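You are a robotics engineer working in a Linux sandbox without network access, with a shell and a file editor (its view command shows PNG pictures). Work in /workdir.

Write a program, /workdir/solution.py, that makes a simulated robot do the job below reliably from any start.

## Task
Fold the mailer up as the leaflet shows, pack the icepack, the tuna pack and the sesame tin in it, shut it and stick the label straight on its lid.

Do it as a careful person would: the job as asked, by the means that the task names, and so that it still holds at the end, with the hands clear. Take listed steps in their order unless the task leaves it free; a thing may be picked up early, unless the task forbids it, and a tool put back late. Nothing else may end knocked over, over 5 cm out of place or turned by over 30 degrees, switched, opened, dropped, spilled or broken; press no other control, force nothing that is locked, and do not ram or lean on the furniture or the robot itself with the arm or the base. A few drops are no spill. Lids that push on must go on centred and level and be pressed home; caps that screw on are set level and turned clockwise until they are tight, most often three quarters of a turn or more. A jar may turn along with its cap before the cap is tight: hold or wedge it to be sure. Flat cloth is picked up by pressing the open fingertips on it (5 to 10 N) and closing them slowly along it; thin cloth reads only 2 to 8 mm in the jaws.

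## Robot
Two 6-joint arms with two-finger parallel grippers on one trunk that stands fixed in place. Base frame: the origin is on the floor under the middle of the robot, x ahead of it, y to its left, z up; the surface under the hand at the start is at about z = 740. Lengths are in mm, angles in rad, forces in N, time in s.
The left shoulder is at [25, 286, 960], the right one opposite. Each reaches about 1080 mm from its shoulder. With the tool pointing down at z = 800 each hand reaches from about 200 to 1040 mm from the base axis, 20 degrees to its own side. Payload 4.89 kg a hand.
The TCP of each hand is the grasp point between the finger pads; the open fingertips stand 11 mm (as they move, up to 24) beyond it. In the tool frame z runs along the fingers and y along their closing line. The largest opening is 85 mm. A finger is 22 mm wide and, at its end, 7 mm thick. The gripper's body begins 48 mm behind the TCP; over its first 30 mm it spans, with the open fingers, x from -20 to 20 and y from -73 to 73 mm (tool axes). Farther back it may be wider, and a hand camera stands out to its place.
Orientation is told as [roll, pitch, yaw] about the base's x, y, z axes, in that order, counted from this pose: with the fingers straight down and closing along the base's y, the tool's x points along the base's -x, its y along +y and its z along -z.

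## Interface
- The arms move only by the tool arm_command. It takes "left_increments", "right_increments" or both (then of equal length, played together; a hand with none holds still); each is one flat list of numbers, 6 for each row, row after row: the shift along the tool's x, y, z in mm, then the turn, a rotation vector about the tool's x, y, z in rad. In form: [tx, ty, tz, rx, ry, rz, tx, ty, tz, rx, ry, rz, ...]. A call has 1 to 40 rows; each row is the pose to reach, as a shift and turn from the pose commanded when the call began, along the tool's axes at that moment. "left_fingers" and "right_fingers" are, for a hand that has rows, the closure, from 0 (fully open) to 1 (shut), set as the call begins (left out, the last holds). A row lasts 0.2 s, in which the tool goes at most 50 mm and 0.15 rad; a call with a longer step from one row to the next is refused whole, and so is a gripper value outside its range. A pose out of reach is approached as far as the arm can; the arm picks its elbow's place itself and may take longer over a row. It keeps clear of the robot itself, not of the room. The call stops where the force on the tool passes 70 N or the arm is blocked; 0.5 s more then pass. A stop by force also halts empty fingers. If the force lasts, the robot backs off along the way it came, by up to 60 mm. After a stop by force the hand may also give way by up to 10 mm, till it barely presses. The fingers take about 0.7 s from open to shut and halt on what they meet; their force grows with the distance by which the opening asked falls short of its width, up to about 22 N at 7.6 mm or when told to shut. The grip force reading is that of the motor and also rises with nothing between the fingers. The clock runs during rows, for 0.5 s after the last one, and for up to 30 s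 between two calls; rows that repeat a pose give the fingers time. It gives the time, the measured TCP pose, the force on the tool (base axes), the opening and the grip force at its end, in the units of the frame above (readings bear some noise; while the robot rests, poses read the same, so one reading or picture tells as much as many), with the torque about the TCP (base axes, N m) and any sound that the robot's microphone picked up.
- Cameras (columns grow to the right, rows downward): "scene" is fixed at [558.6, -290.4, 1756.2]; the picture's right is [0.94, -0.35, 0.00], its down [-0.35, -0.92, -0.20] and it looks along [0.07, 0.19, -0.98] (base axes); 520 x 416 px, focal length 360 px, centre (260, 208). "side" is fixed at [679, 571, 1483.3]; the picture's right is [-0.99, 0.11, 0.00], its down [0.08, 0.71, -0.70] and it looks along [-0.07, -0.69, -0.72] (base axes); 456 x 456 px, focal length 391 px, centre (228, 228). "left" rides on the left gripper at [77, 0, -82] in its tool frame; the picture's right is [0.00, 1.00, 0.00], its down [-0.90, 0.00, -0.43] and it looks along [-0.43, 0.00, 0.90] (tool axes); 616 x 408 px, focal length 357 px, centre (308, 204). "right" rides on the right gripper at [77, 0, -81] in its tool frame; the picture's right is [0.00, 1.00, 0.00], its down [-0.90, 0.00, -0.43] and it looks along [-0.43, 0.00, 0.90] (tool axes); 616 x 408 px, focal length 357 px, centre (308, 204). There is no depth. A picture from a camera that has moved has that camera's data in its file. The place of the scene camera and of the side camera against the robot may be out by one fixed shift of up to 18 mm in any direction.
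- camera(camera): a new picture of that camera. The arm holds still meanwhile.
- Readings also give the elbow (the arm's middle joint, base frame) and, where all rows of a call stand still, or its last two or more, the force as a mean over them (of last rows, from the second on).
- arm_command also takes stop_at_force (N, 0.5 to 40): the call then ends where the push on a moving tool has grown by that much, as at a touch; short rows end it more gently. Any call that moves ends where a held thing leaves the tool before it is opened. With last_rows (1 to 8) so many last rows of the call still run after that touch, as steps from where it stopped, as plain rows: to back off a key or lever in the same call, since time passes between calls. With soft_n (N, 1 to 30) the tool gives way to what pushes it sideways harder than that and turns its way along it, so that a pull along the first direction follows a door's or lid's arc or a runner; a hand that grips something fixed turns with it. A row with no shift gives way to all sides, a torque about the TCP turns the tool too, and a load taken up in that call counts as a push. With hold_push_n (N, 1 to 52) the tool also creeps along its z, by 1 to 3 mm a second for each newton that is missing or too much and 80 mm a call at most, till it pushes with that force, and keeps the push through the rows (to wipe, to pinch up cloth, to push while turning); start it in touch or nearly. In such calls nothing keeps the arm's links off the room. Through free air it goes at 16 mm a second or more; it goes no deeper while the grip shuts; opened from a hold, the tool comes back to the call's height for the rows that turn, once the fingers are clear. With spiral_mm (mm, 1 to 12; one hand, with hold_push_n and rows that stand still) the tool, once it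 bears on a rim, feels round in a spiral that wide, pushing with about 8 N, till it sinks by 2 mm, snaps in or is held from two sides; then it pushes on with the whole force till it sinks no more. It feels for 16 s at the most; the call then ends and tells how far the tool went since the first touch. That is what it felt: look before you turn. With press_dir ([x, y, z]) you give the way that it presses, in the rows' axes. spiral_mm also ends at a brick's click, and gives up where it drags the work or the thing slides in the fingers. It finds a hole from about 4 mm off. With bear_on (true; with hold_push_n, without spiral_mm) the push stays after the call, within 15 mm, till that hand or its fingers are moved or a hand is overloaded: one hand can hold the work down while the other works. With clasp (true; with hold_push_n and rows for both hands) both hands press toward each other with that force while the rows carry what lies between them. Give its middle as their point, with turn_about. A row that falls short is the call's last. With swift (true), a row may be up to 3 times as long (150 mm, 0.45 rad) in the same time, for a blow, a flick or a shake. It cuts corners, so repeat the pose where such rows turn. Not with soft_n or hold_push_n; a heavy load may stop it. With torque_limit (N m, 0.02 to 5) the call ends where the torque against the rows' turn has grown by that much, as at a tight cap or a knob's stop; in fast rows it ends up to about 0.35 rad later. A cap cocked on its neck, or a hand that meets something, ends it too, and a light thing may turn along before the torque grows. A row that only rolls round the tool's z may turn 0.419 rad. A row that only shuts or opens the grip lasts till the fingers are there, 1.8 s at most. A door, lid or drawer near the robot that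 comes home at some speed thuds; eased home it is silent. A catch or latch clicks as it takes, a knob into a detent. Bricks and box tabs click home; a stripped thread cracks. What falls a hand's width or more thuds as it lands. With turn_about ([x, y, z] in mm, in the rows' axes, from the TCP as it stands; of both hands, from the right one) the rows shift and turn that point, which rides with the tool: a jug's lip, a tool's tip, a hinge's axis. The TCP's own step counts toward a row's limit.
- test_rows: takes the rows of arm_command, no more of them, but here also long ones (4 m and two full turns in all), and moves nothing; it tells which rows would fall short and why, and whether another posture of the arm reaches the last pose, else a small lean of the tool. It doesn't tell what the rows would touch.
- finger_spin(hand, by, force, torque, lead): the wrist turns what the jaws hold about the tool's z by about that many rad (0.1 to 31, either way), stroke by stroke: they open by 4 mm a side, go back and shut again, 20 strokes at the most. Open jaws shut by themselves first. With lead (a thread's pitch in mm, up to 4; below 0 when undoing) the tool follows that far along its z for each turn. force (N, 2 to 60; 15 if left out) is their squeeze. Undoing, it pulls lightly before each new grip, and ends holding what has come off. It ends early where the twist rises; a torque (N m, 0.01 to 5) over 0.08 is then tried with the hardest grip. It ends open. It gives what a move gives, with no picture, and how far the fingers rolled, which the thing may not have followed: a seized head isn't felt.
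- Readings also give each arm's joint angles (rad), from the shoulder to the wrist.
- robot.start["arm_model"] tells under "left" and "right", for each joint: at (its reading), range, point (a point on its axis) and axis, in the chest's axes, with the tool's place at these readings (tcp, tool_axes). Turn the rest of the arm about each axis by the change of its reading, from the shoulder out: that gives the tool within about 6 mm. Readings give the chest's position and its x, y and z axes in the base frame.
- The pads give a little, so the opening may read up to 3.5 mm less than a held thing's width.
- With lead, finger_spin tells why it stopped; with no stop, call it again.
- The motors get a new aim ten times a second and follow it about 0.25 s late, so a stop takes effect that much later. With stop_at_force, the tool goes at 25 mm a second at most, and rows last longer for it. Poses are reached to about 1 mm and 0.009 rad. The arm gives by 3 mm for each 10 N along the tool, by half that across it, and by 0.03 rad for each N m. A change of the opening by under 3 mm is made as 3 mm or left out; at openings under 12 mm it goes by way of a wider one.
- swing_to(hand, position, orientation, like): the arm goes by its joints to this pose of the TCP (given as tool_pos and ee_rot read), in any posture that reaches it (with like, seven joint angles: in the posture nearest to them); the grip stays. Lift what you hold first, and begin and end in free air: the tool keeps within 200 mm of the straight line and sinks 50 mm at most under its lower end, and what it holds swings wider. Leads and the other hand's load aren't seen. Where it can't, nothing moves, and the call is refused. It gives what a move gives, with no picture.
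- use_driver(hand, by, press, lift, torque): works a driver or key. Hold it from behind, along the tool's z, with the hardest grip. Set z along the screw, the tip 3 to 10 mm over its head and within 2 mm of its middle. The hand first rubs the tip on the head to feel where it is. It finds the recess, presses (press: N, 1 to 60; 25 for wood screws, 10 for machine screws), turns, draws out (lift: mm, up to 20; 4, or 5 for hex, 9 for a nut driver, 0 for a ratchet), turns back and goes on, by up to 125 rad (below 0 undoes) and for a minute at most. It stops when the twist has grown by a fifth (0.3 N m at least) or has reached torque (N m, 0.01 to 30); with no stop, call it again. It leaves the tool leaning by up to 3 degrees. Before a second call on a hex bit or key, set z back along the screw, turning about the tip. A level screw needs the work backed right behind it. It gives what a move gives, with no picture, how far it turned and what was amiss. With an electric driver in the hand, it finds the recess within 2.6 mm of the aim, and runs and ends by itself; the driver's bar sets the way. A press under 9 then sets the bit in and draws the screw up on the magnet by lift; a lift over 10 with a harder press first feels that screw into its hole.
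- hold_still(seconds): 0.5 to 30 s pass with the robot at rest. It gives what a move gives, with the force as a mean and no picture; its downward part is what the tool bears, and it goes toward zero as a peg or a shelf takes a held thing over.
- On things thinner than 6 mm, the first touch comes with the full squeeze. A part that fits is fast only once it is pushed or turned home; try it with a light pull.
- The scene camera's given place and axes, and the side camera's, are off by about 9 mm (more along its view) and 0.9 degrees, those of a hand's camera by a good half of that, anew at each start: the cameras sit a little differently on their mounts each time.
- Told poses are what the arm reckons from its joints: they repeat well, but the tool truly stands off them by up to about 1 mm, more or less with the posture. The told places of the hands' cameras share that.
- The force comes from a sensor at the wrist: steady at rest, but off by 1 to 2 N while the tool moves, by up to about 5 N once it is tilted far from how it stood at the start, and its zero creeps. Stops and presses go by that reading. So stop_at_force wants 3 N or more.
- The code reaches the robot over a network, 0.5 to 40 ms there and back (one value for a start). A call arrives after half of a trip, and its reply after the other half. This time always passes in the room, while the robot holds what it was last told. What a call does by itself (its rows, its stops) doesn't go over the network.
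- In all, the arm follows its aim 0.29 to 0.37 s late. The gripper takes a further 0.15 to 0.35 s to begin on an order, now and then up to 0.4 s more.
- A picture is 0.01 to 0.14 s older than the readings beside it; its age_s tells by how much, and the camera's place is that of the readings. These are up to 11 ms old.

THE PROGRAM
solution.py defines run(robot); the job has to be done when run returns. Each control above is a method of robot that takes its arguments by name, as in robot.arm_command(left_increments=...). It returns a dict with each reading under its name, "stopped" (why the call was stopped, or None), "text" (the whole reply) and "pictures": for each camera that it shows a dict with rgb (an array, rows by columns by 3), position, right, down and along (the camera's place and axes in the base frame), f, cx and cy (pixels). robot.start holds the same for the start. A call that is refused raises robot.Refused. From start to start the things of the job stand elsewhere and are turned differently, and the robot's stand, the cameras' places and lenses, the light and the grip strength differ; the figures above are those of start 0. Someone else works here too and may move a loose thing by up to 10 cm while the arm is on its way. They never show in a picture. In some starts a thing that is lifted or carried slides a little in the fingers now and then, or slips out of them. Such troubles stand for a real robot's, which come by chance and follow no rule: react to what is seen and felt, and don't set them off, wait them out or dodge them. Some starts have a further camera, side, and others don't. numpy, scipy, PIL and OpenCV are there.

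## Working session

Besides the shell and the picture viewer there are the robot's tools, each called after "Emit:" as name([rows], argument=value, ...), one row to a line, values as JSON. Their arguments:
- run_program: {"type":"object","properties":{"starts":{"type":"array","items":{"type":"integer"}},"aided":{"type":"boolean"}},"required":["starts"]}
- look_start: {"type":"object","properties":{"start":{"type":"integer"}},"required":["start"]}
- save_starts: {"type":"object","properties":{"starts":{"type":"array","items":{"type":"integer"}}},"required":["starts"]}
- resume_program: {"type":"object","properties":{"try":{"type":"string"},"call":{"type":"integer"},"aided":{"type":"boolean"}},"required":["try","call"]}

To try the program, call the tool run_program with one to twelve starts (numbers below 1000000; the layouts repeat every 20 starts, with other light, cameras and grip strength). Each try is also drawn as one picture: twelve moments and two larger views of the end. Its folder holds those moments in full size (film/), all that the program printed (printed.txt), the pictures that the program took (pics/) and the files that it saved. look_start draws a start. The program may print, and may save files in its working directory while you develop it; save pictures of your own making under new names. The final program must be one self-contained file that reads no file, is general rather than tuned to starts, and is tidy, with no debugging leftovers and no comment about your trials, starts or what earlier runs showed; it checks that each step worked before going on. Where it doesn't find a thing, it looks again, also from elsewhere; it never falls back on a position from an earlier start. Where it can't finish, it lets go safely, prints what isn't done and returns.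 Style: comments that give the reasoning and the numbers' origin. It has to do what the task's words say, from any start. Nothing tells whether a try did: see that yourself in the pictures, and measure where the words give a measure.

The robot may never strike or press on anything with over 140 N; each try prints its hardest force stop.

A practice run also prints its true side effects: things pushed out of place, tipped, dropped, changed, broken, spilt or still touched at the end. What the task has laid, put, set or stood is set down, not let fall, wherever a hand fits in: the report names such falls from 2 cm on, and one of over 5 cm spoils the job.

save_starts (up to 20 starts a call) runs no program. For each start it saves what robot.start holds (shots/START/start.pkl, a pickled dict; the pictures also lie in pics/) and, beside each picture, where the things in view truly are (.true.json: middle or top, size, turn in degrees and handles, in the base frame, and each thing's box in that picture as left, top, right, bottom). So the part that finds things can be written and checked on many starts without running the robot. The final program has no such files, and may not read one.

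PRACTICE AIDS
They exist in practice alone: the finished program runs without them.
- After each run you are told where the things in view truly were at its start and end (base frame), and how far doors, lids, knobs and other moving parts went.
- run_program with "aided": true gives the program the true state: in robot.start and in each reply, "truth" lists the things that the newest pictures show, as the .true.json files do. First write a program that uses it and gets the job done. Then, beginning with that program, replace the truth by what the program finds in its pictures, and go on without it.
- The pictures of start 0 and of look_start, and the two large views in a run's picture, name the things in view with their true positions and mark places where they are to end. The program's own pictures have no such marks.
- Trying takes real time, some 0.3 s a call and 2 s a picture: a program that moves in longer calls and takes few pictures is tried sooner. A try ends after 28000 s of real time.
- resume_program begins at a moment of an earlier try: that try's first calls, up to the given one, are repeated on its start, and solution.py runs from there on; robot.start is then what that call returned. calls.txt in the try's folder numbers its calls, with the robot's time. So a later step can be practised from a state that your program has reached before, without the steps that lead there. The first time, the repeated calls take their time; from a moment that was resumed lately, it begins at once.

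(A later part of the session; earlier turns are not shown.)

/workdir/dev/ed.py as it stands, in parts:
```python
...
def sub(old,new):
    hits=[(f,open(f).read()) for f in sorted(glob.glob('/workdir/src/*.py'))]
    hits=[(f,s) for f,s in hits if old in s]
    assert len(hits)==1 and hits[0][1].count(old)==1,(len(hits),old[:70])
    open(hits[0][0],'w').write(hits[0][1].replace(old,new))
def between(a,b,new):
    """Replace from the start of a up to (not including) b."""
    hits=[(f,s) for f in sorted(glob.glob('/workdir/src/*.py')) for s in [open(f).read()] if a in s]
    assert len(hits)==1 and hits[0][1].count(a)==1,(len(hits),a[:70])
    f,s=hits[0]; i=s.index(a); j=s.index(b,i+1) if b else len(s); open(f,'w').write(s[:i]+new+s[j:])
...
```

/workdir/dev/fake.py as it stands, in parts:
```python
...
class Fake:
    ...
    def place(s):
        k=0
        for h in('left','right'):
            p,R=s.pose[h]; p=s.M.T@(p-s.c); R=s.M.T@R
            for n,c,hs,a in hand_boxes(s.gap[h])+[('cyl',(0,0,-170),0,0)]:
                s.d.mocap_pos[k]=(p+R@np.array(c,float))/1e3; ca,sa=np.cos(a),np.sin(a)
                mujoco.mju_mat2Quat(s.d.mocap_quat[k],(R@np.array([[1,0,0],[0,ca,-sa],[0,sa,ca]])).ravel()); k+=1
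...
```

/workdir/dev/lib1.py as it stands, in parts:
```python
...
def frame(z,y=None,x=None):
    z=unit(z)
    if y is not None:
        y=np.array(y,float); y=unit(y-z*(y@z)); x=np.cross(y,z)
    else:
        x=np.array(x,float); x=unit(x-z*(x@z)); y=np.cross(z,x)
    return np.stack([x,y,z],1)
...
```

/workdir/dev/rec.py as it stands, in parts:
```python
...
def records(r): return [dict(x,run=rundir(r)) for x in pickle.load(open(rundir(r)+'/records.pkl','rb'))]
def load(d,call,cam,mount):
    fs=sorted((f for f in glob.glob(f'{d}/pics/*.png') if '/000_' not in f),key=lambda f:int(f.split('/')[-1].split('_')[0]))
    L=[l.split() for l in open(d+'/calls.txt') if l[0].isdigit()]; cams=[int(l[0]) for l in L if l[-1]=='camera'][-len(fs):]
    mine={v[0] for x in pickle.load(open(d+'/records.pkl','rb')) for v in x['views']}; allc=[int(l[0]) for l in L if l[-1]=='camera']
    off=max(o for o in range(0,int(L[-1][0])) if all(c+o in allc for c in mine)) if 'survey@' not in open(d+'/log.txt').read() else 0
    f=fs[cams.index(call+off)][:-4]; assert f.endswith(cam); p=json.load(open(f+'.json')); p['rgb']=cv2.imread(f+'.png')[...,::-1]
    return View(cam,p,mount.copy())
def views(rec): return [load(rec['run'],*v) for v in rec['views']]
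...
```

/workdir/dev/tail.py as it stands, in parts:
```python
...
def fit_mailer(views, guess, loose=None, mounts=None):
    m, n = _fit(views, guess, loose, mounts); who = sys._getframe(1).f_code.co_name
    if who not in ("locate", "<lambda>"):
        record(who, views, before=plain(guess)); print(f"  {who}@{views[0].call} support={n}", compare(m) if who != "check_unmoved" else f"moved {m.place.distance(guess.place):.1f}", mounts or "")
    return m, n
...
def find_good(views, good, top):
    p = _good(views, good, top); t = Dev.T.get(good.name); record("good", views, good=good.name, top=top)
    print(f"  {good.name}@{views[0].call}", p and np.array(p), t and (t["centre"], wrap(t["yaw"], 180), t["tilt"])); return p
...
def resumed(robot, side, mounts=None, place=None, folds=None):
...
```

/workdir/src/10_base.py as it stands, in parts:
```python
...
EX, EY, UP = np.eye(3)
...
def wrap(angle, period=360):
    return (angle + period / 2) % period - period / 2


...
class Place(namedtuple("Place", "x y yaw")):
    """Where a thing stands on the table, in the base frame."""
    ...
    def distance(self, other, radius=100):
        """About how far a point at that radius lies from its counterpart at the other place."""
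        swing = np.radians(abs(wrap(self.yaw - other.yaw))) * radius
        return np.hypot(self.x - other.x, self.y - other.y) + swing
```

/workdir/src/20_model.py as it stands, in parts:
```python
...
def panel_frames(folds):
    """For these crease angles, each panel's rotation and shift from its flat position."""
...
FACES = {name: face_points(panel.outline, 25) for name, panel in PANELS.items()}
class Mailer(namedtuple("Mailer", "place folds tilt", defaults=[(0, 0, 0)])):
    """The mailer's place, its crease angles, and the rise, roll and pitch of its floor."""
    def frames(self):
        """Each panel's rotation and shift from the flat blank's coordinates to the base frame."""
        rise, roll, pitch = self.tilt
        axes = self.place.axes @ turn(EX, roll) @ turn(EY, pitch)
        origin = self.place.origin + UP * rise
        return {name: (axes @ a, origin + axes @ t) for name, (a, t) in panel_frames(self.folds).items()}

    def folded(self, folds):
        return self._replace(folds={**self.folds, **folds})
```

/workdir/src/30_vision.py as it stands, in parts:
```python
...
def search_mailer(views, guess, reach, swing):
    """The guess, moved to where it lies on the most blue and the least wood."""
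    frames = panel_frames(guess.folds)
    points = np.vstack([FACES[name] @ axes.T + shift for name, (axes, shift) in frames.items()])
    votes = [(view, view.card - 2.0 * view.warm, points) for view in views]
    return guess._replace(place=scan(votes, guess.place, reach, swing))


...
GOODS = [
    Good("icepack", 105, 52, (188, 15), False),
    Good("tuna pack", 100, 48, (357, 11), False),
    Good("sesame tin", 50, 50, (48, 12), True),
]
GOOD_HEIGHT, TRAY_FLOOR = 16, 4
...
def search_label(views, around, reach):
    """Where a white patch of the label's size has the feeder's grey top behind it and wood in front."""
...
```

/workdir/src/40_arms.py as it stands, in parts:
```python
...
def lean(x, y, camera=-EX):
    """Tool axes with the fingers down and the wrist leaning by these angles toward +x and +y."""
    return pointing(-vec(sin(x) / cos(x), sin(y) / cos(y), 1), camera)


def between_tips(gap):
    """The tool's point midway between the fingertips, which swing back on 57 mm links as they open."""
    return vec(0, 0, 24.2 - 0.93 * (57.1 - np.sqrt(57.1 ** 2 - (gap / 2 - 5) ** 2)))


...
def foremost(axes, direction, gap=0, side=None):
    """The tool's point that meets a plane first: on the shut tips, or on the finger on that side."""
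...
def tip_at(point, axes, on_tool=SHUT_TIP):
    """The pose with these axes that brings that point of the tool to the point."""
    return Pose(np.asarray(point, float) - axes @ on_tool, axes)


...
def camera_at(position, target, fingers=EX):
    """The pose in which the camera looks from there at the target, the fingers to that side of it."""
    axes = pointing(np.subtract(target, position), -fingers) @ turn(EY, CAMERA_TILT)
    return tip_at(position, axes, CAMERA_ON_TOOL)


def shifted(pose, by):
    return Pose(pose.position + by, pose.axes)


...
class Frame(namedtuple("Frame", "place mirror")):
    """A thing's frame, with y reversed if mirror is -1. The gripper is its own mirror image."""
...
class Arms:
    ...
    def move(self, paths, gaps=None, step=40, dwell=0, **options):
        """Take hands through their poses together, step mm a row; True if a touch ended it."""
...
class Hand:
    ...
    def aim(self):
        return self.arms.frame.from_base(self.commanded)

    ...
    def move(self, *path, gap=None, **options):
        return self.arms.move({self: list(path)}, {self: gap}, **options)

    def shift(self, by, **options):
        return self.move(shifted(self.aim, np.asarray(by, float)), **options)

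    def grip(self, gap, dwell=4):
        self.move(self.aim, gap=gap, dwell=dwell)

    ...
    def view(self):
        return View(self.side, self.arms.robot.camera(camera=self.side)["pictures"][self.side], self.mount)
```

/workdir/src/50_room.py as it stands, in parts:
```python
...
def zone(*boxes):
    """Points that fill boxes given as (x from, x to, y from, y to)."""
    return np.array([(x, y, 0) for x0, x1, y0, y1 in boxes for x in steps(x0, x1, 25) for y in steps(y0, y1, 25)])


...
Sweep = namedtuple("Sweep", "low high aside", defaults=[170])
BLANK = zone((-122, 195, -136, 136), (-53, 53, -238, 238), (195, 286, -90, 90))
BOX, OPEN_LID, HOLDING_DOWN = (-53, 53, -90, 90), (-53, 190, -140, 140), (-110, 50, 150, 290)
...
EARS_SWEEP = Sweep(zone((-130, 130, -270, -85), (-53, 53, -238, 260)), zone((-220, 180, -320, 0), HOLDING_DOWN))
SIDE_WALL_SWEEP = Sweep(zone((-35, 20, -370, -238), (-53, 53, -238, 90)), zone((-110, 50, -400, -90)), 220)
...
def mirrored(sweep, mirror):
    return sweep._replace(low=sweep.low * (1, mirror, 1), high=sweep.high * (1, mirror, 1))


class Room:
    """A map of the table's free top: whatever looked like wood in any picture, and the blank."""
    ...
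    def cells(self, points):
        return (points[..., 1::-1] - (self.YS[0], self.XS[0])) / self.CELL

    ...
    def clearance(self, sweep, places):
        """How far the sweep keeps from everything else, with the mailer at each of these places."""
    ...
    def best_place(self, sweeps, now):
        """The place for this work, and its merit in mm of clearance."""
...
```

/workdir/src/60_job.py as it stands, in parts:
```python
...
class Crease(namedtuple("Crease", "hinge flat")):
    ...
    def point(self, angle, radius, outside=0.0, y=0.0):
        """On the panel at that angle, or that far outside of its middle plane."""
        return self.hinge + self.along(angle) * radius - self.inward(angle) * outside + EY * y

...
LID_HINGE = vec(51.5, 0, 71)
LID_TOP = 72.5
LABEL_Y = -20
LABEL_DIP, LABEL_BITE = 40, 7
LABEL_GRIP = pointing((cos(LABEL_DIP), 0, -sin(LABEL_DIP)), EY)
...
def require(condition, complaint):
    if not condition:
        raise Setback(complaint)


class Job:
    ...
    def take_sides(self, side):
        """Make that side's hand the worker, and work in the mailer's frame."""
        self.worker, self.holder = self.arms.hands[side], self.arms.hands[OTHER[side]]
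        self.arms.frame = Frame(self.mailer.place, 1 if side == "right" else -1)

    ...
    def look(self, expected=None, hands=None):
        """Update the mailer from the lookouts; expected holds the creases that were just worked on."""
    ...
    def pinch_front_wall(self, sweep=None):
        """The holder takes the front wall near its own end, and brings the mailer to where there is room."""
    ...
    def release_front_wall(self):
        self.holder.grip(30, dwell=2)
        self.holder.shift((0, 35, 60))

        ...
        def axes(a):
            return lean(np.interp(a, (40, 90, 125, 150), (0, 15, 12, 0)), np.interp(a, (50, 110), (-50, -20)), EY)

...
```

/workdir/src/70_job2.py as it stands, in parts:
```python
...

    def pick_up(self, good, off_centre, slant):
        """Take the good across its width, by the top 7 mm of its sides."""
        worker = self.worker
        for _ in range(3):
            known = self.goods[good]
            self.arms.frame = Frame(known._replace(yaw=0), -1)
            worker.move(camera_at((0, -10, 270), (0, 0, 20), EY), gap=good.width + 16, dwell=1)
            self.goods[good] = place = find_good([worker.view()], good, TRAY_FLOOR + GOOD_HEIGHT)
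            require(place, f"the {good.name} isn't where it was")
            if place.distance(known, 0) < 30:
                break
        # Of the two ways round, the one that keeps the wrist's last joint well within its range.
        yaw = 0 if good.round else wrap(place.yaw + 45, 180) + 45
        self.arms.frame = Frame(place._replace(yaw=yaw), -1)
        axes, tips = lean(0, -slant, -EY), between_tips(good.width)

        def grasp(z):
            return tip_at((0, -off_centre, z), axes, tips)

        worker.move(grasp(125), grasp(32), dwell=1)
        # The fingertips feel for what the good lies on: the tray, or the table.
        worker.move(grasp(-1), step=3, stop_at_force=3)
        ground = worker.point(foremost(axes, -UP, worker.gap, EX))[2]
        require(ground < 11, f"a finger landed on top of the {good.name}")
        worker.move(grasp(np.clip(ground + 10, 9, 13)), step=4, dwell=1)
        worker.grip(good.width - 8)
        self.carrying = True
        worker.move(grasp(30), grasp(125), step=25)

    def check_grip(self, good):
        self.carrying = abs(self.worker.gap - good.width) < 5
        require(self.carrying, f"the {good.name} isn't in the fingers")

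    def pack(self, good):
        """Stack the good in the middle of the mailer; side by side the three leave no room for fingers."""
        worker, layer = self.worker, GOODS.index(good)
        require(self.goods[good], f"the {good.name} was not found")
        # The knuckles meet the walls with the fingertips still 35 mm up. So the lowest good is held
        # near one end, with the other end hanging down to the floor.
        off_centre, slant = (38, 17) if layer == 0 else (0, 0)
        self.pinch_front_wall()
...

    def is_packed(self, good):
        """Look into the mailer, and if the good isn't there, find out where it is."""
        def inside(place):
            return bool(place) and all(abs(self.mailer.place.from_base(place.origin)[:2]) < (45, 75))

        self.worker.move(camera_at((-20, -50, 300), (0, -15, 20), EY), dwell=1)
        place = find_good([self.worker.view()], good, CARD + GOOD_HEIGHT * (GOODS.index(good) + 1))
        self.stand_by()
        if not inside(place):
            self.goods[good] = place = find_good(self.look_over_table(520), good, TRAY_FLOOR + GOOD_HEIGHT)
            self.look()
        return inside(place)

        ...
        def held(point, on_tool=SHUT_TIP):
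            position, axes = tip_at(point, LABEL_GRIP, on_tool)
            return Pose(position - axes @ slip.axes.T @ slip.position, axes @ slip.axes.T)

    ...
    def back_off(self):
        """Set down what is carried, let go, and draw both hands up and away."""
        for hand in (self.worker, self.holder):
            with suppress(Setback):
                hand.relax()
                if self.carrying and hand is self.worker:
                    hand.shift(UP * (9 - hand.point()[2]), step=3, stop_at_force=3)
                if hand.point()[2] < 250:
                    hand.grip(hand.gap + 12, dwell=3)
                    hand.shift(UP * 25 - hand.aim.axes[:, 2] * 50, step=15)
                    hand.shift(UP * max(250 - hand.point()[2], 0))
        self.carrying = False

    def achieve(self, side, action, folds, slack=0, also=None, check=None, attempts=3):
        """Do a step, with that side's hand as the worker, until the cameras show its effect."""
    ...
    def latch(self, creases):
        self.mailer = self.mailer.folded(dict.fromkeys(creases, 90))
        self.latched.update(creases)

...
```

```bash
cd /workdir && cat dev/rec.py | head -70; cat tmp/plan.py; cat tmp/maps.py; grep -n "best place" runs/055_start20/log.txt; cat dev/ed.py
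```

```text
"""Offline replay of recorded looks."""
import sys,glob,json,pickle,time
exec(''.join(open(f).read() for f in sorted(glob.glob('/workdir/src/*.py'))))
np.set_printoptions(suppress=True,linewidth=200,precision=1)
TRUE_NAME = {"front": "front wall", "back": "back wall", "lid": "lid", "tuck": "tuck flap"}
for _s in ("left", "right"):
    for _m, _n in (("front ear", "front ear"), ("back ear", "back ear"), ("outer", "outer wall"), ("top", "wall top"), ("inner", "inner wall"), ("wing", "lid wing")):
        TRUE_NAME[f"{_s} {_m}"] = f"{_s} {_n}"
def short(n): return n if " " not in n else "".join(w[0] for w in n.split())
def rundir(r): return glob.glob(f'/workdir/runs/{r}*')[0]
def records(r): return [dict(x,run=rundir(r)) for x in pickle.load(open(rundir(r)+'/records.pkl','rb'))]
def load(d,call,cam,mount):
    fs=sorted((f for f in glob.glob(f'{d}/pics/*.png') if '/000_' not in f),key=lambda f:int(f.split('/')[-1].split('_')[0]))
    L=[l.split() for l in open(d+'/calls.txt') if l[0].isdigit()]; cams=[int(l[0]) for l in L if l[-1]=='camera'][-len(fs):]
    mine={v[0] for x in pickle.load(open(d+'/records.pkl','rb')) for v in x['views']}; allc=[int(l[0]) for l in L if l[-1]=='camera']
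    off=max(o for o in range(0,int(L[-1][0])) if all(c+o in allc for c in mine)) if 'survey@' not in open(d+'/log.txt').read() else 0
    f=fs[cams.index(call+off)][:-4]; assert f.endswith(cam); p=json.load(open(f+'.json')); p['rgb']=cv2.imread(f+'.png')[...,::-1]
    return View(cam,p,mount.copy())
def views(rec): return [load(rec['run'],*v) for v in rec['views']]
def mk(t): return Mailer(Place(*t[0]),t[1],t[2])
def true(rec):
    T=rec['truth']; t=T['mailer']
    return Mailer(Place(*t["centre"][:2], wrap(t["yaw"] + 90)), {n: T["mailer " + tn]["now"] for n, tn in TRUE_NAME.items() if "mailer " + tn in T})
def cmp(m,t): return f"err{np.subtract(m.place, t.place)} " + " ".join(f"{short(n)}={m.folds.get(n, 0):.0f}({a:.0f})" for n, a in t.folds.items() if abs(m.folds.get(n, 0) - a) > 3)
def overlay(v,m,marks=True):
    im=np.uint8(v.rgb[...,::-1]).copy()
    if m is None: return im
    fr=m.frames(); mask=v.silhouette(fr)
    if marks:
        im[v.card>cv2.dilate(mask,square(3))]=(255,0,255); im[(v.warm&cv2.erode(mask,square(3)))>0]=(0,255,0)
    for n,(a,s) in fr.items():
        c=np.array([(x,y,CARD/2) for x,y in PANELS[n].outline])@a.T+s; cv2.polylines(im,[np.int32(v.project(c)*16)],True,(0,255,255),1,cv2.LINE_AA,4)
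    return im
def sheet(ims,cols=2,out='/workdir/tmp/o.png',scale=1):
    ims=list(ims)+[np.zeros_like(ims[0])]*(-len(ims)%cols)
    cv2.imwrite(out,cv2.resize(np.vstack([np.hstack(ims[i:i+cols]) for i in range(0,len(ims),cols)]),None,fx=scale,fy=scale,interpolation=cv2.INTER_AREA))
class J(Job):
    def __init__(s,m): s.mailer=m
exec(sys.stdin.read())
import os
def surveys():
    for d in sorted(glob.glob('runs/051*'))+['runs/046_start43']:
        R=records(os.path.basename(d)); r=[x for x in R if x['kind']=='survey'][0]; k=int(d.split('start')[1])%20
        T={t['name']:t for f in glob.glob(f'shots/{k}/pics/*.true.json') for t in json.load(open(f))['things']}
        yield k,views(r),T
E=[510,375,360,395,475,475,570,370,390,495,360,500,530,540,390,550,510,340,390,510]
def truths(k):
    return {t['name']:t for f in glob.glob(f'shots/{k}/pics/*.true.json') for t in json.load(open(f))['things']}
ims=[]; store={}
for k,V,T in surveys():
    rough = search_mailer(V, Mailer(Place(630, 0, 0), {}), 300, 180)
    m, support = fit_mailer(V, search_mailer(V, rough, 24, 12))
    goods = {good: find_good(V, good, TRAY_FLOOR + GOOD_HEIGHT) for good in GOODS}
    label = search_label(V, Place(700, 0, 0), 620)
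    store[k]=(m,goods,label)
    room=Room(V,m,goods,label)
    im=np.dstack([np.uint8(room.margins[0]>0)*255,np.uint8(room.margins[1]>0)*255,np.uint8(room.margins[0]>0)*255]).copy()
    im=cv2.resize(im,None,fx=2,fy=2,interpolation=cv2.INTER_NEAREST)
    def poly(pl,hx,hy,col):
        c=pl.to_base([(a*hx,b*hy,0) for a,b in((1,1),(1,-1),(-1,-1),(-1,1))]); cv2.polylines(im,[np.int32(room.cells(c)*2)],True,col,1)
    g=list(goods.values()); tin=T['sesame tin']['centre']; d=np.subtract(T['tuna pack']['centre'],T['icepack']['centre'])
    poly(Place(*tin[:2],np.degrees(np.arctan2(d[1],d[0]))),130,70,(0,0,255))
    L=Place(*T['label']['centre'][:2],T['label']['yaw']+90); poly(Place(*L.to_base((60,0,0))[:2],L.yaw),60,59,(0,0,255))
    cv2.line(im,(0,int((room.edge-200)/5*2)),(720,int((room.edge-200)/5*2)),(255,0,0),1)
    im=im[::-1,::-1].copy(); cv2.putText(im,str(k),(5,25),0,0.9,(0,0,255),2); ims.append(im)
    print(k,room.edge,E[k])
sheet(ims,3,scale=0.7)
9:  best place [ 565. -110.   -5.] -31.9 edge 495.0
10:  best place [ 565. -140.   -5.] -15.9 edge 495.0
24:  best place [ 567.5 -110.    -5. ] -33.9 edge 497.5
25:  best place [ 567.5 -140.    -5. ] -17.8 edge 497.5
38:  best place [ 580. -110.   -5.] -30.8 edge 500.0
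39:  best place [ 570. -130.   -5.] -19.8 edge 500.0
43:  best place [ 582.5 -143.    -5. ] 19.1 edge 500.0
75:  best place [ 582.2 -143.1   -4.6] 19.3 edge 500.0
109:  best place [ 570. -160.    0.] 14.0 edge 500.0
119:  best place [ 572.6 -159.1   -0.6] 21.5 edge 500.0
137:  best place [ 570. -120.   -5.] -19.1 edge 500.0
147:  best place [ 571.5 -121.4   -5.2] -11.8 edge 500.0
172:  best place [570.   0.   0.] 22.0 edge 500.0
208:  best place [ 570. -220.    5.] -21.2 edge 500.0
239:  best place [570. -80.   0.] 18.0 edge 500.0
388:  best place [568.1 -82.5  -2.4] 24.5 edge 500.0
415:  best place [567.9 -82.7  -3. ] 24.2 edge 500.0
import glob
def sub(old,new):
    hits=[(f,open(f).read()) for f in sorted(glob.glob('/workdir/src/*.py'))]
    hits=[(f,s) for f,s in hits if old in s]
    assert len(hits)==1 and hits[0][1].count(old)==1,(len(hits),old[:70])
    open(hits[0][0],'w').write(hits[0][1].replace(old,new))
def between(a,b,new):
    """Replace from the start of a up to (not including) b."""
    hits=[(f,s) for f in sorted(glob.glob('/workdir/src/*.py')) for s in [open(f).read()] if a in s]
    assert len(hits)==1 and hits[0][1].count(a)==1,(len(hits),a[:70])
    f,s=hits[0]; i=s.index(a); j=s.index(b,i+1) if b else len(s); open(f,'w').write(s[:i]+new+s[j:])
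import sys; exec(sys.stdin.read())
```

```bash
cd /workdir && cat > tmp/room20.py <<'EOF'
R=records(RUN); r=[x for x in R if x['kind']=='map_table'][-1]; V=views(r)
rough = search_mailer(V, Mailer(Place(630, 0, 0), {}), 300, 180)
m, support = fit_mailer(V, search_mailer(V, rough, 24, 12))
goods = {good: find_good(V, good, TRAY_FLOOR + GOOD_HEIGHT) for good in GOODS}
label = search_label(V, Place(700, 0, 0), 620)
room=Room(V,m,goods,label)
im=np.dstack([np.uint8(room.margins[0]>0)*255,np.uint8(room.margins[1]>0)*255,np.uint8(room.margins[0]>0)*255]).copy()
im=cv2.resize(im,None,fx=3,fy=3,interpolation=cv2.INTER_NEAREST)
for y in range(-800,801,100):
    c=room.cells(np.array([[250.,y,0]]))[0]*3; cv2.line(im,(int(c[0]),0),(int(c[0]),700),(200,200,0),1)
for x in range(300,1200,100):
    c=room.cells(np.array([[x,0.,0]]))[0]*3; cv2.line(im,(0,int(c[1])),(1100,int(c[1])),(200,200,0),1)
cv2.imwrite('tmp/o.png',im[::-1,::-1])
for y in range(-220,41,20):
    P=[Place(570,y,a) for a in (-5,0,5)]
    print(y, 'right', room.clearance(SIDE_WALL_SWEEP,P), 'far', room.clearance(Sweep(zone((-53,53,90,238)),zone((-53,53,90,238))),P), 'left', room.clearance(mirrored(SIDE_WALL_SWEEP,-1),P), 'ears r', room.clearance(EARS_SWEEP,P),'ears l', room.clearance(mirrored(EARS_SWEEP,-1),P))
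EOF
(echo "RUN='055_start20'"; cat tmp/room20.py) | python3 dev/rec.py
```

```text
-220 right [113.5  97.   78.4] far [115.3 117.2 117.1] left [-16.1 -15.6  -7.7] ears r [-18.4 -33.1 -47. ] ears l [83.3 85.4 78.9]
-200 right [114.9  97.   76.4] far [95.3 97.2 97.1] left [-31.8 -31.  -16.2] ears r [-17.2 -34.4 -51.3] ears l [63.3 65.4 65.3]
-180 right [116.2  97.   76.4] far [75.3 77.2 77.1] left [-47.5 -50.9 -20.3] ears r [-15.  -32.7 -52.9] ears l [43.3 45.4 45.3]
-160 right [118.   97.4  75.8] far [55.3 57.2 57.1] left [-63.6 -57.9 -27.1] ears r [-12.8 -31.8 -54.2] ears l [23.3 25.4 25.3]
-140 right [121.6 100.   74.4] far [35.3 37.2 37.1] left [-73.2 -61.9 -31.2] ears r [-10.8 -30.9 -52. ] ears l [2.7 5.8 5.7]
-120 right [124.7 100.   73.1] far [15.3 17.2 17.1] left [-74.9 -61.9 -32.2] ears r [-10.6 -32.2 -43.7] ears l [-14.7 -14.6 -16.5]
-100 right [126.7 100.   71.6] far [-3.1 -3.8 -4.7] left [-73.2 -61.9 -34. ] ears r [-23.8 -35.  -26.4] ears l [-32.6 -32.6 -34.6]
-80 right [124.4 100.   69.5] far [-22.9 -22.6 -24.3] left [-72.6 -61.5 -36.6] ears r [-40.8 -40.2 -41.5] ears l [-44.8 -46.7 -50.1]
-60 right [104.4 100.   67.3] far [-39.2 -39.2 -40.3] left [-72.2 -60.7 -40.3] ears r [-54.3 -56.8 -60.7] ears l [-62.8 -64.8 -68.9]
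-40 right [84.4 85.1 65.3] far [-53.5 -54.9 -58.2] left [-70.7 -59.9 -58.2] ears r [-71.8 -71.8 -69.3] ears l [-73.2 -72.5 -74.3]
-20 right [64.4 65.1 64.9] far [-69.6 -70.8 -71.1] left [-69.6 -70.8 -71.1] ears r [-73.  -69.4 -71.5] ears l [-73.4 -74.9 -74.8]
0 right [44.4 45.1 44.9] far [-72.9 -68.  -71.7] left [-72.9 -68.9 -72.7] ears r [-73.2 -65.7 -68.9] ears l [-73.7 -72.4 -74. ]
20 right [24.4 25.1 24.9] far [-72.4 -67.2 -67.1] left [-73.4 -66.4 -69.7] ears r [-73.4 -70.4 -63.8] ears l [-73.4 -74.2 -72.5]
40 right [3.8 5.2 5.3] far [-74.  -71.7 -62.8] left [-71.8 -69.4 -66. ] ears r [-72.6 -74.6 -66. ] ears l [-74.  -74.  -72.8]
```

View /workdir/tmp/o.png

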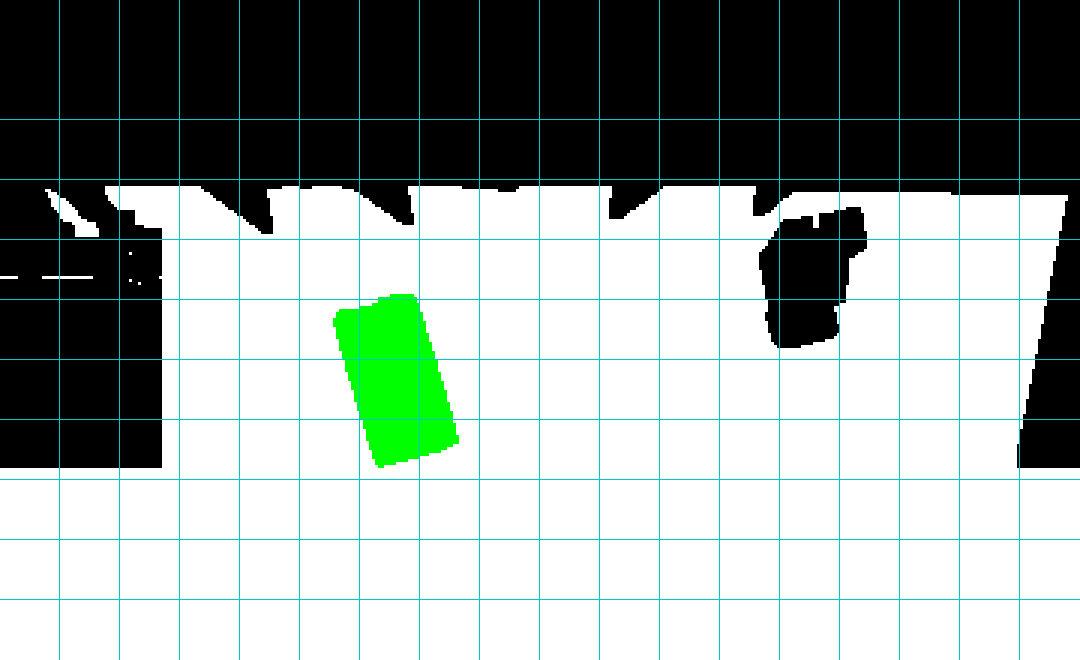

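```bash
cd /workdir && python3 dev/ed.py <<'EOF'
sub('''    def folded(self, folds):
        return self._replace(folds={**self.folds, **folds})
''','''    def folded(self, folds):
        return self._replace(folds={**self.folds, **folds})

    def points(self):
        """Points all over the card, in the mailer's frame."""
        return np.vstack([FACES[name] @ axes.T + shift for name, (axes, shift) in panel_frames(self.folds).items()])
''')
sub('''    frames = panel_frames(guess.folds)
    points = np.vstack([FACES[name] @ axes.T + shift for name, (axes, shift) in frames.items()])
    votes = [(view, view.card - 2.0 * view.warm, points) for view in views]
''','''    votes = [(view, view.card - 2.0 * view.warm, guess.points()) for view in views]
''')
sub('''def mirrored(sweep, mirror):''','''def footprint(mailer):
    points = mailer.points()
    return Sweep(points[points[:, 2] < 30], points, np.inf)


def mirrored(sweep, mirror):''')
sub('''            start = self.mailer.place
            end, _ = self.room.best_place([mirrored(sweep, self.arms.frame.mirror)], start)
            if end != start:
                way = self.room.way(start, end, Sweep(zone(BOX), zone(BOX)))
''','''            start, end = self.mailer.place, self.place_for(sweep)
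            if end != start:
                way = self.room.way(start, end, footprint(self.mailer))
''')
sub('''        way = self.room.way(self.mailer.place, end, Sweep(BLANK, BLANK))
''','''        way = self.room.way(self.mailer.place, end, footprint(self.mailer))
''')
sub('''            end, _ = self.room.best_place([mirrored(sweep, self.arms.frame.mirror)], self.mailer.place)
            if end == self.mailer.place:
''','''            end = self.place_for(sweep)
            if end == self.mailer.place:
''')
sub('''    def hold_down(self, x, y, force=45):''','''    def place_for(self, sweep):
        """Where both the mailer as it is and the worker's sweep have room."""
        sweeps = [mirrored(sweep, self.arms.frame.mirror), footprint(self.mailer)]
        return self.room.best_place(sweeps, self.mailer.place)[0]

    def hold_down(self, x, y, force=45):''')
EOF
grep -n "BLANK\b" src/*.py
```

```text
src/50_room.py:12:BLANK = zone((-122, 195, -136, 136), (-53, 53, -238, 238), (195, 286, -90, 90))
src/50_room.py:14:WALL_SWEEP = Sweep(np.vstack([BLANK, zone((130, 260, -140, -50), (-30, 10, 150, 260))]),
```

```bash
cd /workdir && python3 dev/ed.py <<'EOF'
between('    def pick_up(self, good, off_centre, slant):','    def is_packed(self, good):','''    def pick_up(self, good, off_centre, slant):
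        """Take the good across its width, so deep that it can slide by some mm and still be held."""
        worker = self.worker
        for _ in range(3):
            known = self.goods[good]
            self.arms.frame = Frame(known._replace(yaw=0), -1)
            worker.move(camera_at((0, -10, 270), (0, 0, 20), EY), gap=good.width + 16, dwell=1)
            self.goods[good] = place = find_good([worker.view()], good, TRAY_FLOOR + GOOD_HEIGHT)
            require(place, f"the {good.name} isn't where it was")
            if place.distance(known, 0) < 30:
                break
        # Of the two ways round, the one that keeps the wrist's last joint well within its range.
        yaw = 0 if good.round else wrap(place.yaw + 45, 180) + 45
        self.arms.frame = Frame(place._replace(yaw=yaw), -1)
        axes, tips = lean(0, -slant, -EY), between_tips(good.width)

        def grasp(z):
            return tip_at((0, -off_centre, z), axes, tips)

        worker.move(grasp(125), grasp(32), dwell=1)
        worker.view()
        # The fingertips feel for what the good lies on: the tray, or the table.
        worker.move(grasp(-3), step=3, stop_at_force=3)
        ground = worker.point(foremost(axes, -UP, worker.gap, EX))[2]
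        require(ground < 9, f"a finger landed on top of the {good.name}")
        worker.move(grasp(max(ground, 1) + 3 + slant / 4), step=4, dwell=1)
        worker.grip(good.width - 8)
        width = worker.gap
        require(abs(width - good.width) < 2.5, f"the fingers missed the {good.name}")
        self.carrying = True
        worker.move(grasp(30), grasp(CARRYING_HEIGHT), step=15, dwell=3)
        self.check_grip(good)
        require(abs(worker.gap - width) < 0.8, f"the {good.name} has slid in the fingers")

    def check_grip(self, good):
        self.carrying = self.worker.gap > good.width - 6
        require(self.carrying, f"the {good.name} slipped out of the fingers")

    def pack(self, good):
        """Stack the good in the middle of the mailer; side by side the three leave no room for fingers."""
        worker = self.worker
        require(self.goods[good], f"the {good.name} was not found")
        # The knuckles meet the walls with the fingertips still 31 to 35 mm up. So the lowest good is
        # held near one end, with the other end hanging down to the floor.
        off_centre, slant = (38, 17) if good is GOODS[0] else (0, 0)
        self.pinch_front_wall()
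        self.pick_up(good, off_centre, slant)
        self.take_sides(worker.side)

        def over(y, z, level=False):
            return tip_at((-2, y, z), lean(0, -slant * level, -EY), between_tips(good.width))

        # Low over the table, so that a good that slips stays where it falls; round the lid's wing,
        # which juts out to 139 mm; and up only at the side wall.
        x, y, _ = worker.aim.position
        round_wing = [shifted(worker.aim, EY * min(-250 - y, 0))] * bool(x > 0)
        beside, high = -170 - off_centre, 100 + 1.5 * slant
        for path in (round_wing + [over(min(y, -250), CARRYING_HEIGHT, True), over(beside, CARRYING_HEIGHT, True)],
                     [over(beside, high), over(-off_centre, high)], [over(-off_centre, 58)]):
            worker.move(*path, step=25, dwell=1)
            self.check_grip(good)
        worker.move(over(-off_centre, 28), step=2, stop_at_force=3)
        worker.shift(UP * (3 if slant else 1), dwell=1)
        worker.grip(good.width + 4, dwell=3)
        self.carrying = False
        worker.move(over(-off_centre, 90), shifted(over(-off_centre, 170), -EX * 8), step=20)
        self.release_front_wall()

''')
sub('''            return tip_at((-2, y, z), lean(0, -slant * level''','''            return tip_at((0, y, z), lean(0, -slant * level''')
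sub('shifted(over(-off_centre, 170), -EX * 8)','shifted(over(-off_centre, 170), -EX * 10)')
sub('LID_TOP = 72.5\n','LID_TOP = 72.5\nCARRYING_HEIGHT = 50\n')
sub('hand.shift(UP * (9 - hand.point()[2]), step=3, stop_at_force=3)','hand.shift(-UP * hand.point()[2], step=3, stop_at_force=3)')
EOF
grep -n "mounts\|calibrate" runs/055_start25/log.txt | head -3; grep -n "bend_lid_back\|== icepack" runs/055_start25/log.txt | head; grep -n "look@22" runs/055_start25/log.txt
cat > tmp/x_pack.py <<'EOF'
def DEV_RUN(robot):
    j = resumed(robot, "left", MOUNTS)
    j.latch(["front", "back"] + [f"{side} {part}" for side in ("left", "right") for part in ("front ear", "back ear", "outer", "top", "inner")])
    j.look()
    for good in GOODS:
        j.achieve("left", partial(j.pack, good), {}, check=partial(j.is_packed, good), attempts=6)
EOF
```

```text
27:   23 calibrate:952 t53 |l [18 5 205] F[0 1 1] g0.0 |r [-57 281 280] F[-2 2 -1] g0.0
28:   25 calibrate:952 t58 |l [19 -41 201] F[-2 0 -2] g0.0 |r [-57 280 280] F[-1 2 -1] g0.0
30:   29 calibrate:952 t64 |l [-56 281 280] F[-1 0 -2] g0.0 |r [18 4 205] F[0 1 1] g0.0
229:== bend_lid_back left call 211 t 412.5
235:   216 bend_lid_back:1287 t424 |l [19 -12 149] F[-1 2 -1] g0.0
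236:   217 bend_lid_back:1288 t428 |l [131 -11 98] F[-2 1 1] g0.0 back=86 lid=-68
237:   218 bend_lid_back:1289 t430 |l [65 -11 151] F[-1 1 -1] g0.0 back=89 lid=-34
238:   219 bend_lid_back:1290 t431 |l [35 -71 172] F[-1 2 -1] g0.0
243:== icepack left call 224 t 437.4
242:  look@223 seen=True misfit=0.0000 0.1s [520.6  -6.6  -0.7] err[-0.4  0.4  0.3] 
```

```bash
cd /workdir && grep -A1 "calibrate@" runs/055_start25/log.txt | cut -c1-400; cat > dev/mounts <<'EOF'
#!/bin/bash
# mounts RUN: prints MOUNTS = {...} of that run
python3 - "$1" <<'PY'
import sys,pickle,glob
R=pickle.load(open(glob.glob(f'/workdir/runs/{sys.argv[1]}*')[0]+'/records.pkl','rb')); M={}
for r in R:
    for c,cam,m in r['views']: M[cam]=[round(float(x),3) for x in m]
print("MOUNTS =",M)
PY
EOF
chmod +x dev/mounts; (dev/mounts 055_start25; cat tmp/x_pack.py) > tmp/x.py; head -1 tmp/x.py; dev/build dev tmp/x.py
```

```text
  calibrate@22 support=804 [535.9  -6.3   4.7] err[-0.1  0.7 -0.3]  {'left': array([ 1.6,  2.5, -1.5, -0.4, -0.5,  0.1]), 'right': array([-2. , -2.2,  0.9, -0.1, -0.2,  0.4])}
  map_table@16 support=616 [535.7  -7.4   4.9] err[-0.3 -0.4 -0.1]  
MOUNTS = {'left': [1.554, 2.458, -1.502, -0.356, -0.499, 0.059], 'right': [-1.981, -2.156, 0.915, -0.14, -0.182, 0.397]}
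loads
```

Emit:
resume_program(try="055_start25", call=224, aided=true)

```text
start 25: the program ran to its end; ended at 727 s after 176 calls; force stops 0; side effects: none; picture: runs/056_start25/film.png
truly, at the start (base frame, mm): mailer middle [632.0, -77.0, 741.0], turned -73.0 degrees; icepack middle [742.0, 299.0, 752.0], turned -161.0 degrees; mailer inside top [635.0, -76.0, 743.0], turned -73.0 degrees; tuna pack middle [687.0, 455.0, 752.0], turned -161.0 degrees; sesame tin middle [714.0, 377.0, 752.0], turned -161.0 degrees; label middle [657.0, -388.0, 815.0], turned -95.0 degrees; goods tray middle [714.0, 377.0, 744.0], turned -161.0 degrees; mailer right wall top middle [679.0, -232.0, 741.0], turned to -0.0 degrees (shut 90.0, open 0.0); mailer right inner wall middle [690.0, -267.0, 741.0], turned to -0.0 degrees (shut 90.0, open 0.0); mailer right outer wall middle [668.0, -195.0, 741.0], turned to -0.0 degrees (shut 90.0, open 0.0); mailer right back ear middle [744.0, -155.0, 741.0], turned to 0.0 degrees (shut 90.0, open 0.0); label feeder middle [717.0, -393.0, 777.0], turned -95.0 degrees; mailer right front ear middle [582.0, -205.0, 741.0], turned to -0.0 degrees (shut 90.0, open 0.0); mailer right lid wing middle [825.0, -125.0, 741.0], turned to 0.0 degrees (shut 90.0, open 0.0); mailer back wall middle [714.0, -52.0, 741.0], turned to -0.0 degrees (shut 90.0, open 0.0); mailer left inner wall middle [573.0, 114.0, 741.0], turned to -0.0 degrees (shut 90.0, open 0.0)
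truly, at the end (base frame, mm): mailer middle [516.0, -8.0, 741.0], turned -92.0 degrees; icepack middle [517.0, -2.0, 751.0], turned 90.0 degrees; mailer inside top [520.0, -9.0, 743.0], turned -92.0 degrees; tuna pack middle [517.0, -7.0, 767.0], turned 88.0 degrees; sesame tin middle [517.0, -5.0, 783.0], turned -154.0 degrees; label middle [657.0, -388.0, 815.0], turned -95.0 degrees; mailer right lid wing middle [592.0, -114.0, 853.0], turned to 1.1 degrees (shut 90.0, open 0.0); mailer left lid wing middle [598.0, 92.0, 852.0], turned to -0.0 degrees (shut 90.0, open 0.0); mailer right wall top middle [513.0, -94.0, 811.0], turned to 93.3 degrees (shut 90.0, open 0.0); mailer left wall top middle [518.0, 77.0, 811.0], turned to 92.9 degrees (shut 90.0, open 0.0); mailer tuck flap middle [640.0, -12.0, 921.0], turned to 0.4 degrees (shut 90.0, open 0.0); mailer right front ear middle [484.0, -93.0, 775.0], turned to 89.5 degrees (shut 90.0, open 0.0); mailer left front ear middle [490.0, 78.0, 775.0], turned to 89.5 degrees (shut 90.0, open 0.0); mailer right outer wall middle [513.0, -97.0, 777.0], turned to 89.6 degrees (shut 90.0, open 0.0); mailer left outer wall middle [519.0, 80.0, 777.0], turned to 89.6 degrees (shut 90.0, open 0.0); mailer right inner wall middle [513.0, -90.0, 777.0], turned to 86.1 degrees (shut 90.0, open 0.0)
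truly, parts that move: mailer right wall top turns from 90 (shut) to 0 (open) degrees: -0 at the start, -0 to 97.1 on the way, 93.3 at the end; mailer right inner wall turns from 90 (shut) to 0 (open) degrees: -0 at the start, -0 to 108.7 on the way, 86.1 at the end; mailer right outer wall turns from 90 (shut) to 0 (open) degrees: -0 at the start, -0.1 to 90.3 on the way, 89.6 at the end; mailer right back ear turns from 90 (shut) to 0 (open) degrees: 0 at the start, -48.5 to 158.7 on the way, 89.5 at the end; mailer right front ear turns from 90 (shut) to 0 (open) degrees: -0 at the start, -29.4 to 160 on the way, 89.5 at the end; mailer right lid wing turns from 90 (shut) to 0 (open) degrees: 0 at the start, 0 to 7.1 on the way, 1.1 at the end; mailer back wall turns from 90 (shut) to 0 (open) degrees: -0 at the start, -0 to 154.4 on the way, 89.4 at the end; mailer left inner wall turns from 90 (shut) to 0 (open) degrees: -0 at the start, -0 to 108.8 on the way, 86.5 at the end
  !! SETBACK the fingers missed the sesame tin
  !! SETBACK the sesame tin slipped out of the fingers
   176 stand_by:871 t727 |l [-55 -151 280] F[-1 0 -2] g0.0 |r [-56 151 280] F[-1 2 -1] g0.0
```

```bash
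cd /workdir && grep -v "stand_by\|look_over\|front_wall\|relax\|check_unmoved\|back_off" runs/056_start25/log.txt | cut -c1-150 | head -120; ls runs/056_start25/pics | head -60 | tr '\n' ' '
```

```text
  look@3 seen=True misfit=0.0000 1.7s [520.6  -6.4  -0.7] err[-0.4  0.6  0.3] 
== icepack left call 4 t 438.5
   11 pick_up:1314 t453 |l [0 19 143] F[1 1 1] g67.9
  icepack@12 [742.1 297.1  19.2] ([742.0, 299.0, 752.0], 19.0, 0)
   13 pick_up:1327 t458 |l [0 -37 29] F[-1 -1 0] g67.9
   15 pick_up:1330 t461 |l [0 -37 0] F[-1 -1 0] g67.9 touch
   16 pick_up:1333 t462 |l [0 -37 8] F[-1 -1 0] g67.9
   17 pick_up:1334 t464 |l [0 -37 8] F[-1 -1 0] g51.9
      moved: icepack [742.0, 298.0, 752.0] -160.0 -> [742.0, 298.0, 791.0] -160.0 tilt 0
   18 pick_up:1338 t466 |l [0 -37 46] F[0 -1 -1] g51.9
      moved: icepack [742.0, 298.0, 790.0] -160.0 -> [523.0, 163.0, 791.0] 90.0 tilt 0
   20 pack:1367 t472 |l [0 -207 47] F[-1 0 -2] g51.9
      moved: icepack [523.0, 163.0, 791.0] 90.0 -> [521.0, -5.0, 855.0] 90.0 tilt 17
   21 pack:1367 t475 |l [0 -38 122] F[0 0 -1] g51.9
      moved: icepack [521.0, -5.0, 855.0] 90.0 -> [521.0, -4.0, 787.0] 90.0 tilt 17
   22 pack:1367 t476 |l [0 -38 55] F[1 0 -1] g51.9 lbe=90
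      moved: icepack [521.0, -4.0, 787.0] 90.0 -> [521.0, -4.0, 766.0] 90.0 tilt 17
   23 pack:1369 t480 |l [0 -38 33] F[0 0 0] g51.9 touch
   24 pack:1370 t481 |l [-1 -38 36] F[0 1 -1] g51.9
      moved: icepack [521.0, -4.0, 769.0] 90.0 -> [520.0, -1.0, 751.0] 91.0 tilt 0
   25 pack:1371 t482 |l [-1 -38 36] F[0 1 0] g56.3
   27 pack:1373 t485 |l [-10 -39 166] F[0 0 0] g56.0
  look@32 seen=True misfit=0.0001 0.1s [520.1  -6.8  -1. ] err[ 0.1  1.2 -0. ] 
   34 is_packed:1381 t496 |l [-11 -10 175] F[1 1 1] g0.0
  icepack@35 [519.1   3.  -90. ] ([520.0, -1.0, 751.0], -89.0, 0)
== tuna pack left call 36 t 499.6
   41 pick_up:1314 t511 |l [0 19 142] F[1 2 1] g64.7
  tuna pack@42 [687.3 453.9  19.3] ([687.0, 455.0, 752.0], 19.0, 0)
   43 pick_up:1327 t516 |l [0 0 29] F[0 0 0] g64.7
   45 pick_up:1330 t519 |l [0 0 -3] F[0 1 1] g64.7 touch
   46 pick_up:1333 t520 |l [0 0 3] F[0 0 -1] g64.7
   47 pick_up:1334 t522 |l [0 0 3] F[0 0 0] g48.1
      moved: tuna pack [687.0, 454.0, 752.0] -161.0 -> [687.0, 454.0, 796.0] -161.0 tilt 0
   48 pick_up:1338 t524 |l [0 0 48] F[0 0 -1] g48.1
      moved: tuna pack [687.0, 454.0, 797.0] -161.0 -> [523.0, 164.0, 796.0] 89.0 tilt 0
   50 pack:1367 t532 |l [0 -170 47] F[0 0 -1] g48.1
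      moved: tuna pack [523.0, 164.0, 796.0] 89.0 -> [520.0, -6.0, 846.0] 89.0 tilt 0
   51 pack:1367 t534 |l [0 0 97] F[1 0 -1] g48.1
      moved: tuna pack [520.0, -6.0, 846.0] 89.0 -> [520.0, -7.0, 804.0] 89.0 tilt 0
   52 pack:1367 t535 |l [0 0 55] F[0 0 -1] g48.1
      moved: tuna pack [520.0, -7.0, 804.0] 89.0 -> [521.0, -6.0, 776.0] 89.0 tilt 0
   53 pack:1369 t539 |l [0 0 27] F[0 0 -1] g48.1 touch
   54 pack:1370 t540 |l [1 0 28] F[0 0 -1] g48.1
   55 pack:1371 t542 |l [0 0 29] F[-1 0 0] g51.9
   57 pack:1373 t545 |l [-10 0 168] F[0 0 0] g51.9
  look@62 seen=True misfit=0.0000 0.1s [518.   -7.   -1.1] err[-1.   1.  -0.1] 
   64 is_packed:1381 t556 |l [-11 -10 175] F[1 1 0] g0.0
  tuna pack@65 None ([520.0, -6.0, 767.0], 89.0, 0)
  tuna pack@68 [519.6  -3.7  89. ] ([520.0, -6.0, 767.0], 89.0, 0)
  look@74 seen=True misfit=0.0001 0.1s [518.5  -6.7  -1.1] err[-0.5  1.3 -0.1] 
== sesame tin left call 75 t 566.9
   80 pick_up:1314 t578 |l [0 19 143] F[1 1 0] g66.4
  sesame tin@81 [715.9 374.8 -45. ] ([714.0, 377.0, 752.0], 19.0, 0)
      moved: sesame tin [714.0, 377.0, 752.0] -161.0 -> [685.0, 418.0, 752.0] -160.0 tilt 0
   82 pick_up:1327 t581 |l [0 0 30] F[1 0 0] g66.4
   84 pick_up:1330 t584 |l [0 0 -4] F[0 0 0] g66.4 touch
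   85 pick_up:1333 t585 |l [0 0 3] F[0 0 0] g66.4
   86 pick_up:1334 t587 |l [0 0 3] F[0 0 -1] g42.3
  !! SETBACK the fingers missed the sesame tin
  look@96 seen=True misfit=0.0001 0.1s [517.2  -7.   -1.4] err[-0.8  1.  -0.4] 
   98 is_packed:1381 t606 |l [-11 -10 175] F[1 1 1] g0.0
  sesame tin@99 None ([685.0, 418.0, 752.0], 20.0, 0)
  sesame tin@102 [681.8 417.5 -76. ] ([685.0, 418.0, 752.0], 20.0, 0)
  look@108 seen=True misfit=0.0000 0.1s [517.1  -7.   -1.5] err[-0.9  1.  -0.5] 
   114 pick_up:1314 t628 |l [0 18 143] F[1 1 1] g66.1
  sesame tin@115 [686.3 415.7  45. ] ([685.0, 418.0, 752.0], 20.0, 0)
   116 pick_up:1327 t631 |l [0 0 29] F[1 0 0] g66.1
   118 pick_up:1330 t634 |l [0 0 -3] F[0 1 2] g66.1 touch
   119 pick_up:1333 t635 |l [-1 0 3] F[0 0 0] g66.1
   120 pick_up:1334 t637 |l [-1 0 3] F[0 0 0] g49.3
      moved: sesame tin [686.0, 417.0, 752.0] -160.0 -> [686.0, 417.0, 796.0] -160.0 tilt 0
   121 pick_up:1338 t639 |l [-1 0 47] F[0 0 0] g49.3
      moved: sesame tin [686.0, 417.0, 796.0] -160.0 -> [542.0, 420.0, 748.0] -152.0 tilt 0
   123 pack:1367 t643 |l [0 -379 47] F[0 0 -1] g42.0 heldleft
   124 pack:1367 t645 |l [0 -170 47] F[0 0 -1] g41.5
  !! SETBACK the sesame tin slipped out of the fingers
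  look@134 seen=True misfit=0.0000 0.1s [516.   -7.4  -1.7] err[-1.   0.6  0.3] 
   136 is_packed:1381 t664 |l [-12 -10 176] F[2 1 0] g0.0
  sesame tin@137 None ([542.0, 420.0, 748.0], 28.0, 0)
  sesame tin@140 [544.5 420.7  47.5] ([542.0, 420.0, 748.0], 28.0, 0)
  look@146 seen=True misfit=0.0001 0.1s [516.2  -7.7  -1.7] err[-0.8  0.3  0.3] 
   152 pick_up:1314 t686 |l [0 19 143] F[1 2 1] g66.7
  sesame tin@153 [543.  417.8  26.6] ([542.0, 420.0, 748.0], 28.0, 0)
   154 pick_up:1327 t689 |l [0 0 30] F[1 0 0] g66.7
   156 pick_up:1330 t692 |l [1 0 -5] F[1 0 0] g66.7
   157 pick_up:1333 t693 |l [0 0 1] F[1 0 -1] g66.7
   158 pick_up:1334 t695 |l [1 0 2] F[0 1 1] g48.7
      moved: sesame tin [544.0, 420.0, 748.0] -152.0 -> [543.0, 420.0, 793.0] -152.0 tilt 0
   159 pick_up:1338 t697 |l [0 0 47] F[0 0 -1] g48.7
      moved: sesame tin [543.0, 420.0, 793.0] -152.0 -> [521.0, 165.0, 793.0] -153.0 tilt 0
   160 pack:1367 t701 |l [0 -170 47] F[1 -1 0] g48.7
      moved: sesame tin [521.0, 165.0, 793.0] -153.0 -> [516.0, -5.0, 844.0] -154.0 tilt 2
   161 pack:1367 t703 |l [0 0 97] F[0 0 -1] g48.7
      moved: sesame tin [516.0, -5.0, 844.0] -154.0 -> [516.0, -5.0, 802.0] -154.0 tilt 2
   162 pack:1367 t704 |l [0 0 55] F[0 0 -1] g48.7
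      moved: sesame tin [516.0, -5.0, 802.0] -154.0 -> [516.0, -5.0, 784.0] -154.0 tilt 2
   163 pack:1369 t707 |l [0 0 37] F[0 0 0] g48.7 touch
   164 pack:1370 t708 |l [0 0 38] F[1 0 -1] g48.7
   165 pack:1371 t710 |l [0 0 38] F[0 0 0] g54.5
   167 pack:1373 t713 |l [-10 0 168] F[0 0 -1] g54.5
  look@172 seen=True misfit=0.0000 0.1s [515.4  -7.6  -1.9] err[-0.6  0.4  0.1] 
   174 is_packed:1381 t724 |l [-11 -10 176] F[1 1 0] g0.0
  sesame tin@175 [517.4  -5.1 -90. ] ([517.0, -5.0, 783.0], 26.0, 0)
261_right.json 261_right.png 262_scene.json 262_scene.png 264_left.json 264_left.png 265_right.json 265_right.png 268_left.json 268_left.png 273_left.json 273_left.png 275_left.json 275_left.png 295_left.json 295_left.png 296_right.json 296_right.png 298_left.json 298_left.png 301_left.json 301_left.png 305_left.json 305_left.png 308_left.json 308_left.png 327_left.json 327_left.png 328_right.json 328_right.png 330_left.json 330_left.png 333_left.json 333_left.png 334_right.json 334_right.png 336_left.json 336_left.png 337_right.json 337_right.png 339_left.json 339_left.png 340_right.json 340_right.png 342_left.json 342_left.png 347_left.json 347_left.png 349_left.json 349_left.png 362_left.json 362_left.png 363_right.json 363_right.png 366_left.json 366_left.png 369_left.json 369_left.png 370_right.json 370_right.png 
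```

```bash
cd /workdir && python3 - <<'EOF'
import cv2,numpy as np
d='runs/056_start25/pics/'
ims=[cv2.imread(d+f'{n}_left.png') for n in (275,305,342,327,298,308)]
import glob
fs=sorted(glob.glob(d+'*_left.png')); print([f.split('/')[-1][:3] for f in fs])
EOF
python3 - <<'EOF'
import cv2,numpy as np,glob,json
d='/workdir/runs/056_start25/pics/'
out=[]
for f in sorted(glob.glob(d+'*_left.json')):
    z=json.load(open(f))['position'][2]
    if z<900: out.append(f[:-5]+'.png')
print(out)
ims=[cv2.imread(f) for f in out]+[cv2.imread(d+'333_left.png')]
ims=ims[:6]
cv2.imwrite('/workdir/tmp/o.png',np.vstack([np.hstack(ims[i:i+2]) for i in (0,2,4)]))
EOF
```

```text
['264', '268', '273', '275', '295', '298', '301', '305', '308', '327', '330', '333', '336', '339', '342', '347', '349', '362', '366', '369', '372', '375', '378', '382', '384', '402', '405', '408', '411', '415', '418', '422', '424', '442', '445']
['/workdir/runs/056_start25/pics/275_left.png', '/workdir/runs/056_start25/pics/308_left.png', '/workdir/runs/056_start25/pics/349_left.png', '/workdir/runs/056_start25/pics/384_left.png', '/workdir/runs/056_start25/pics/424_left.png']
```

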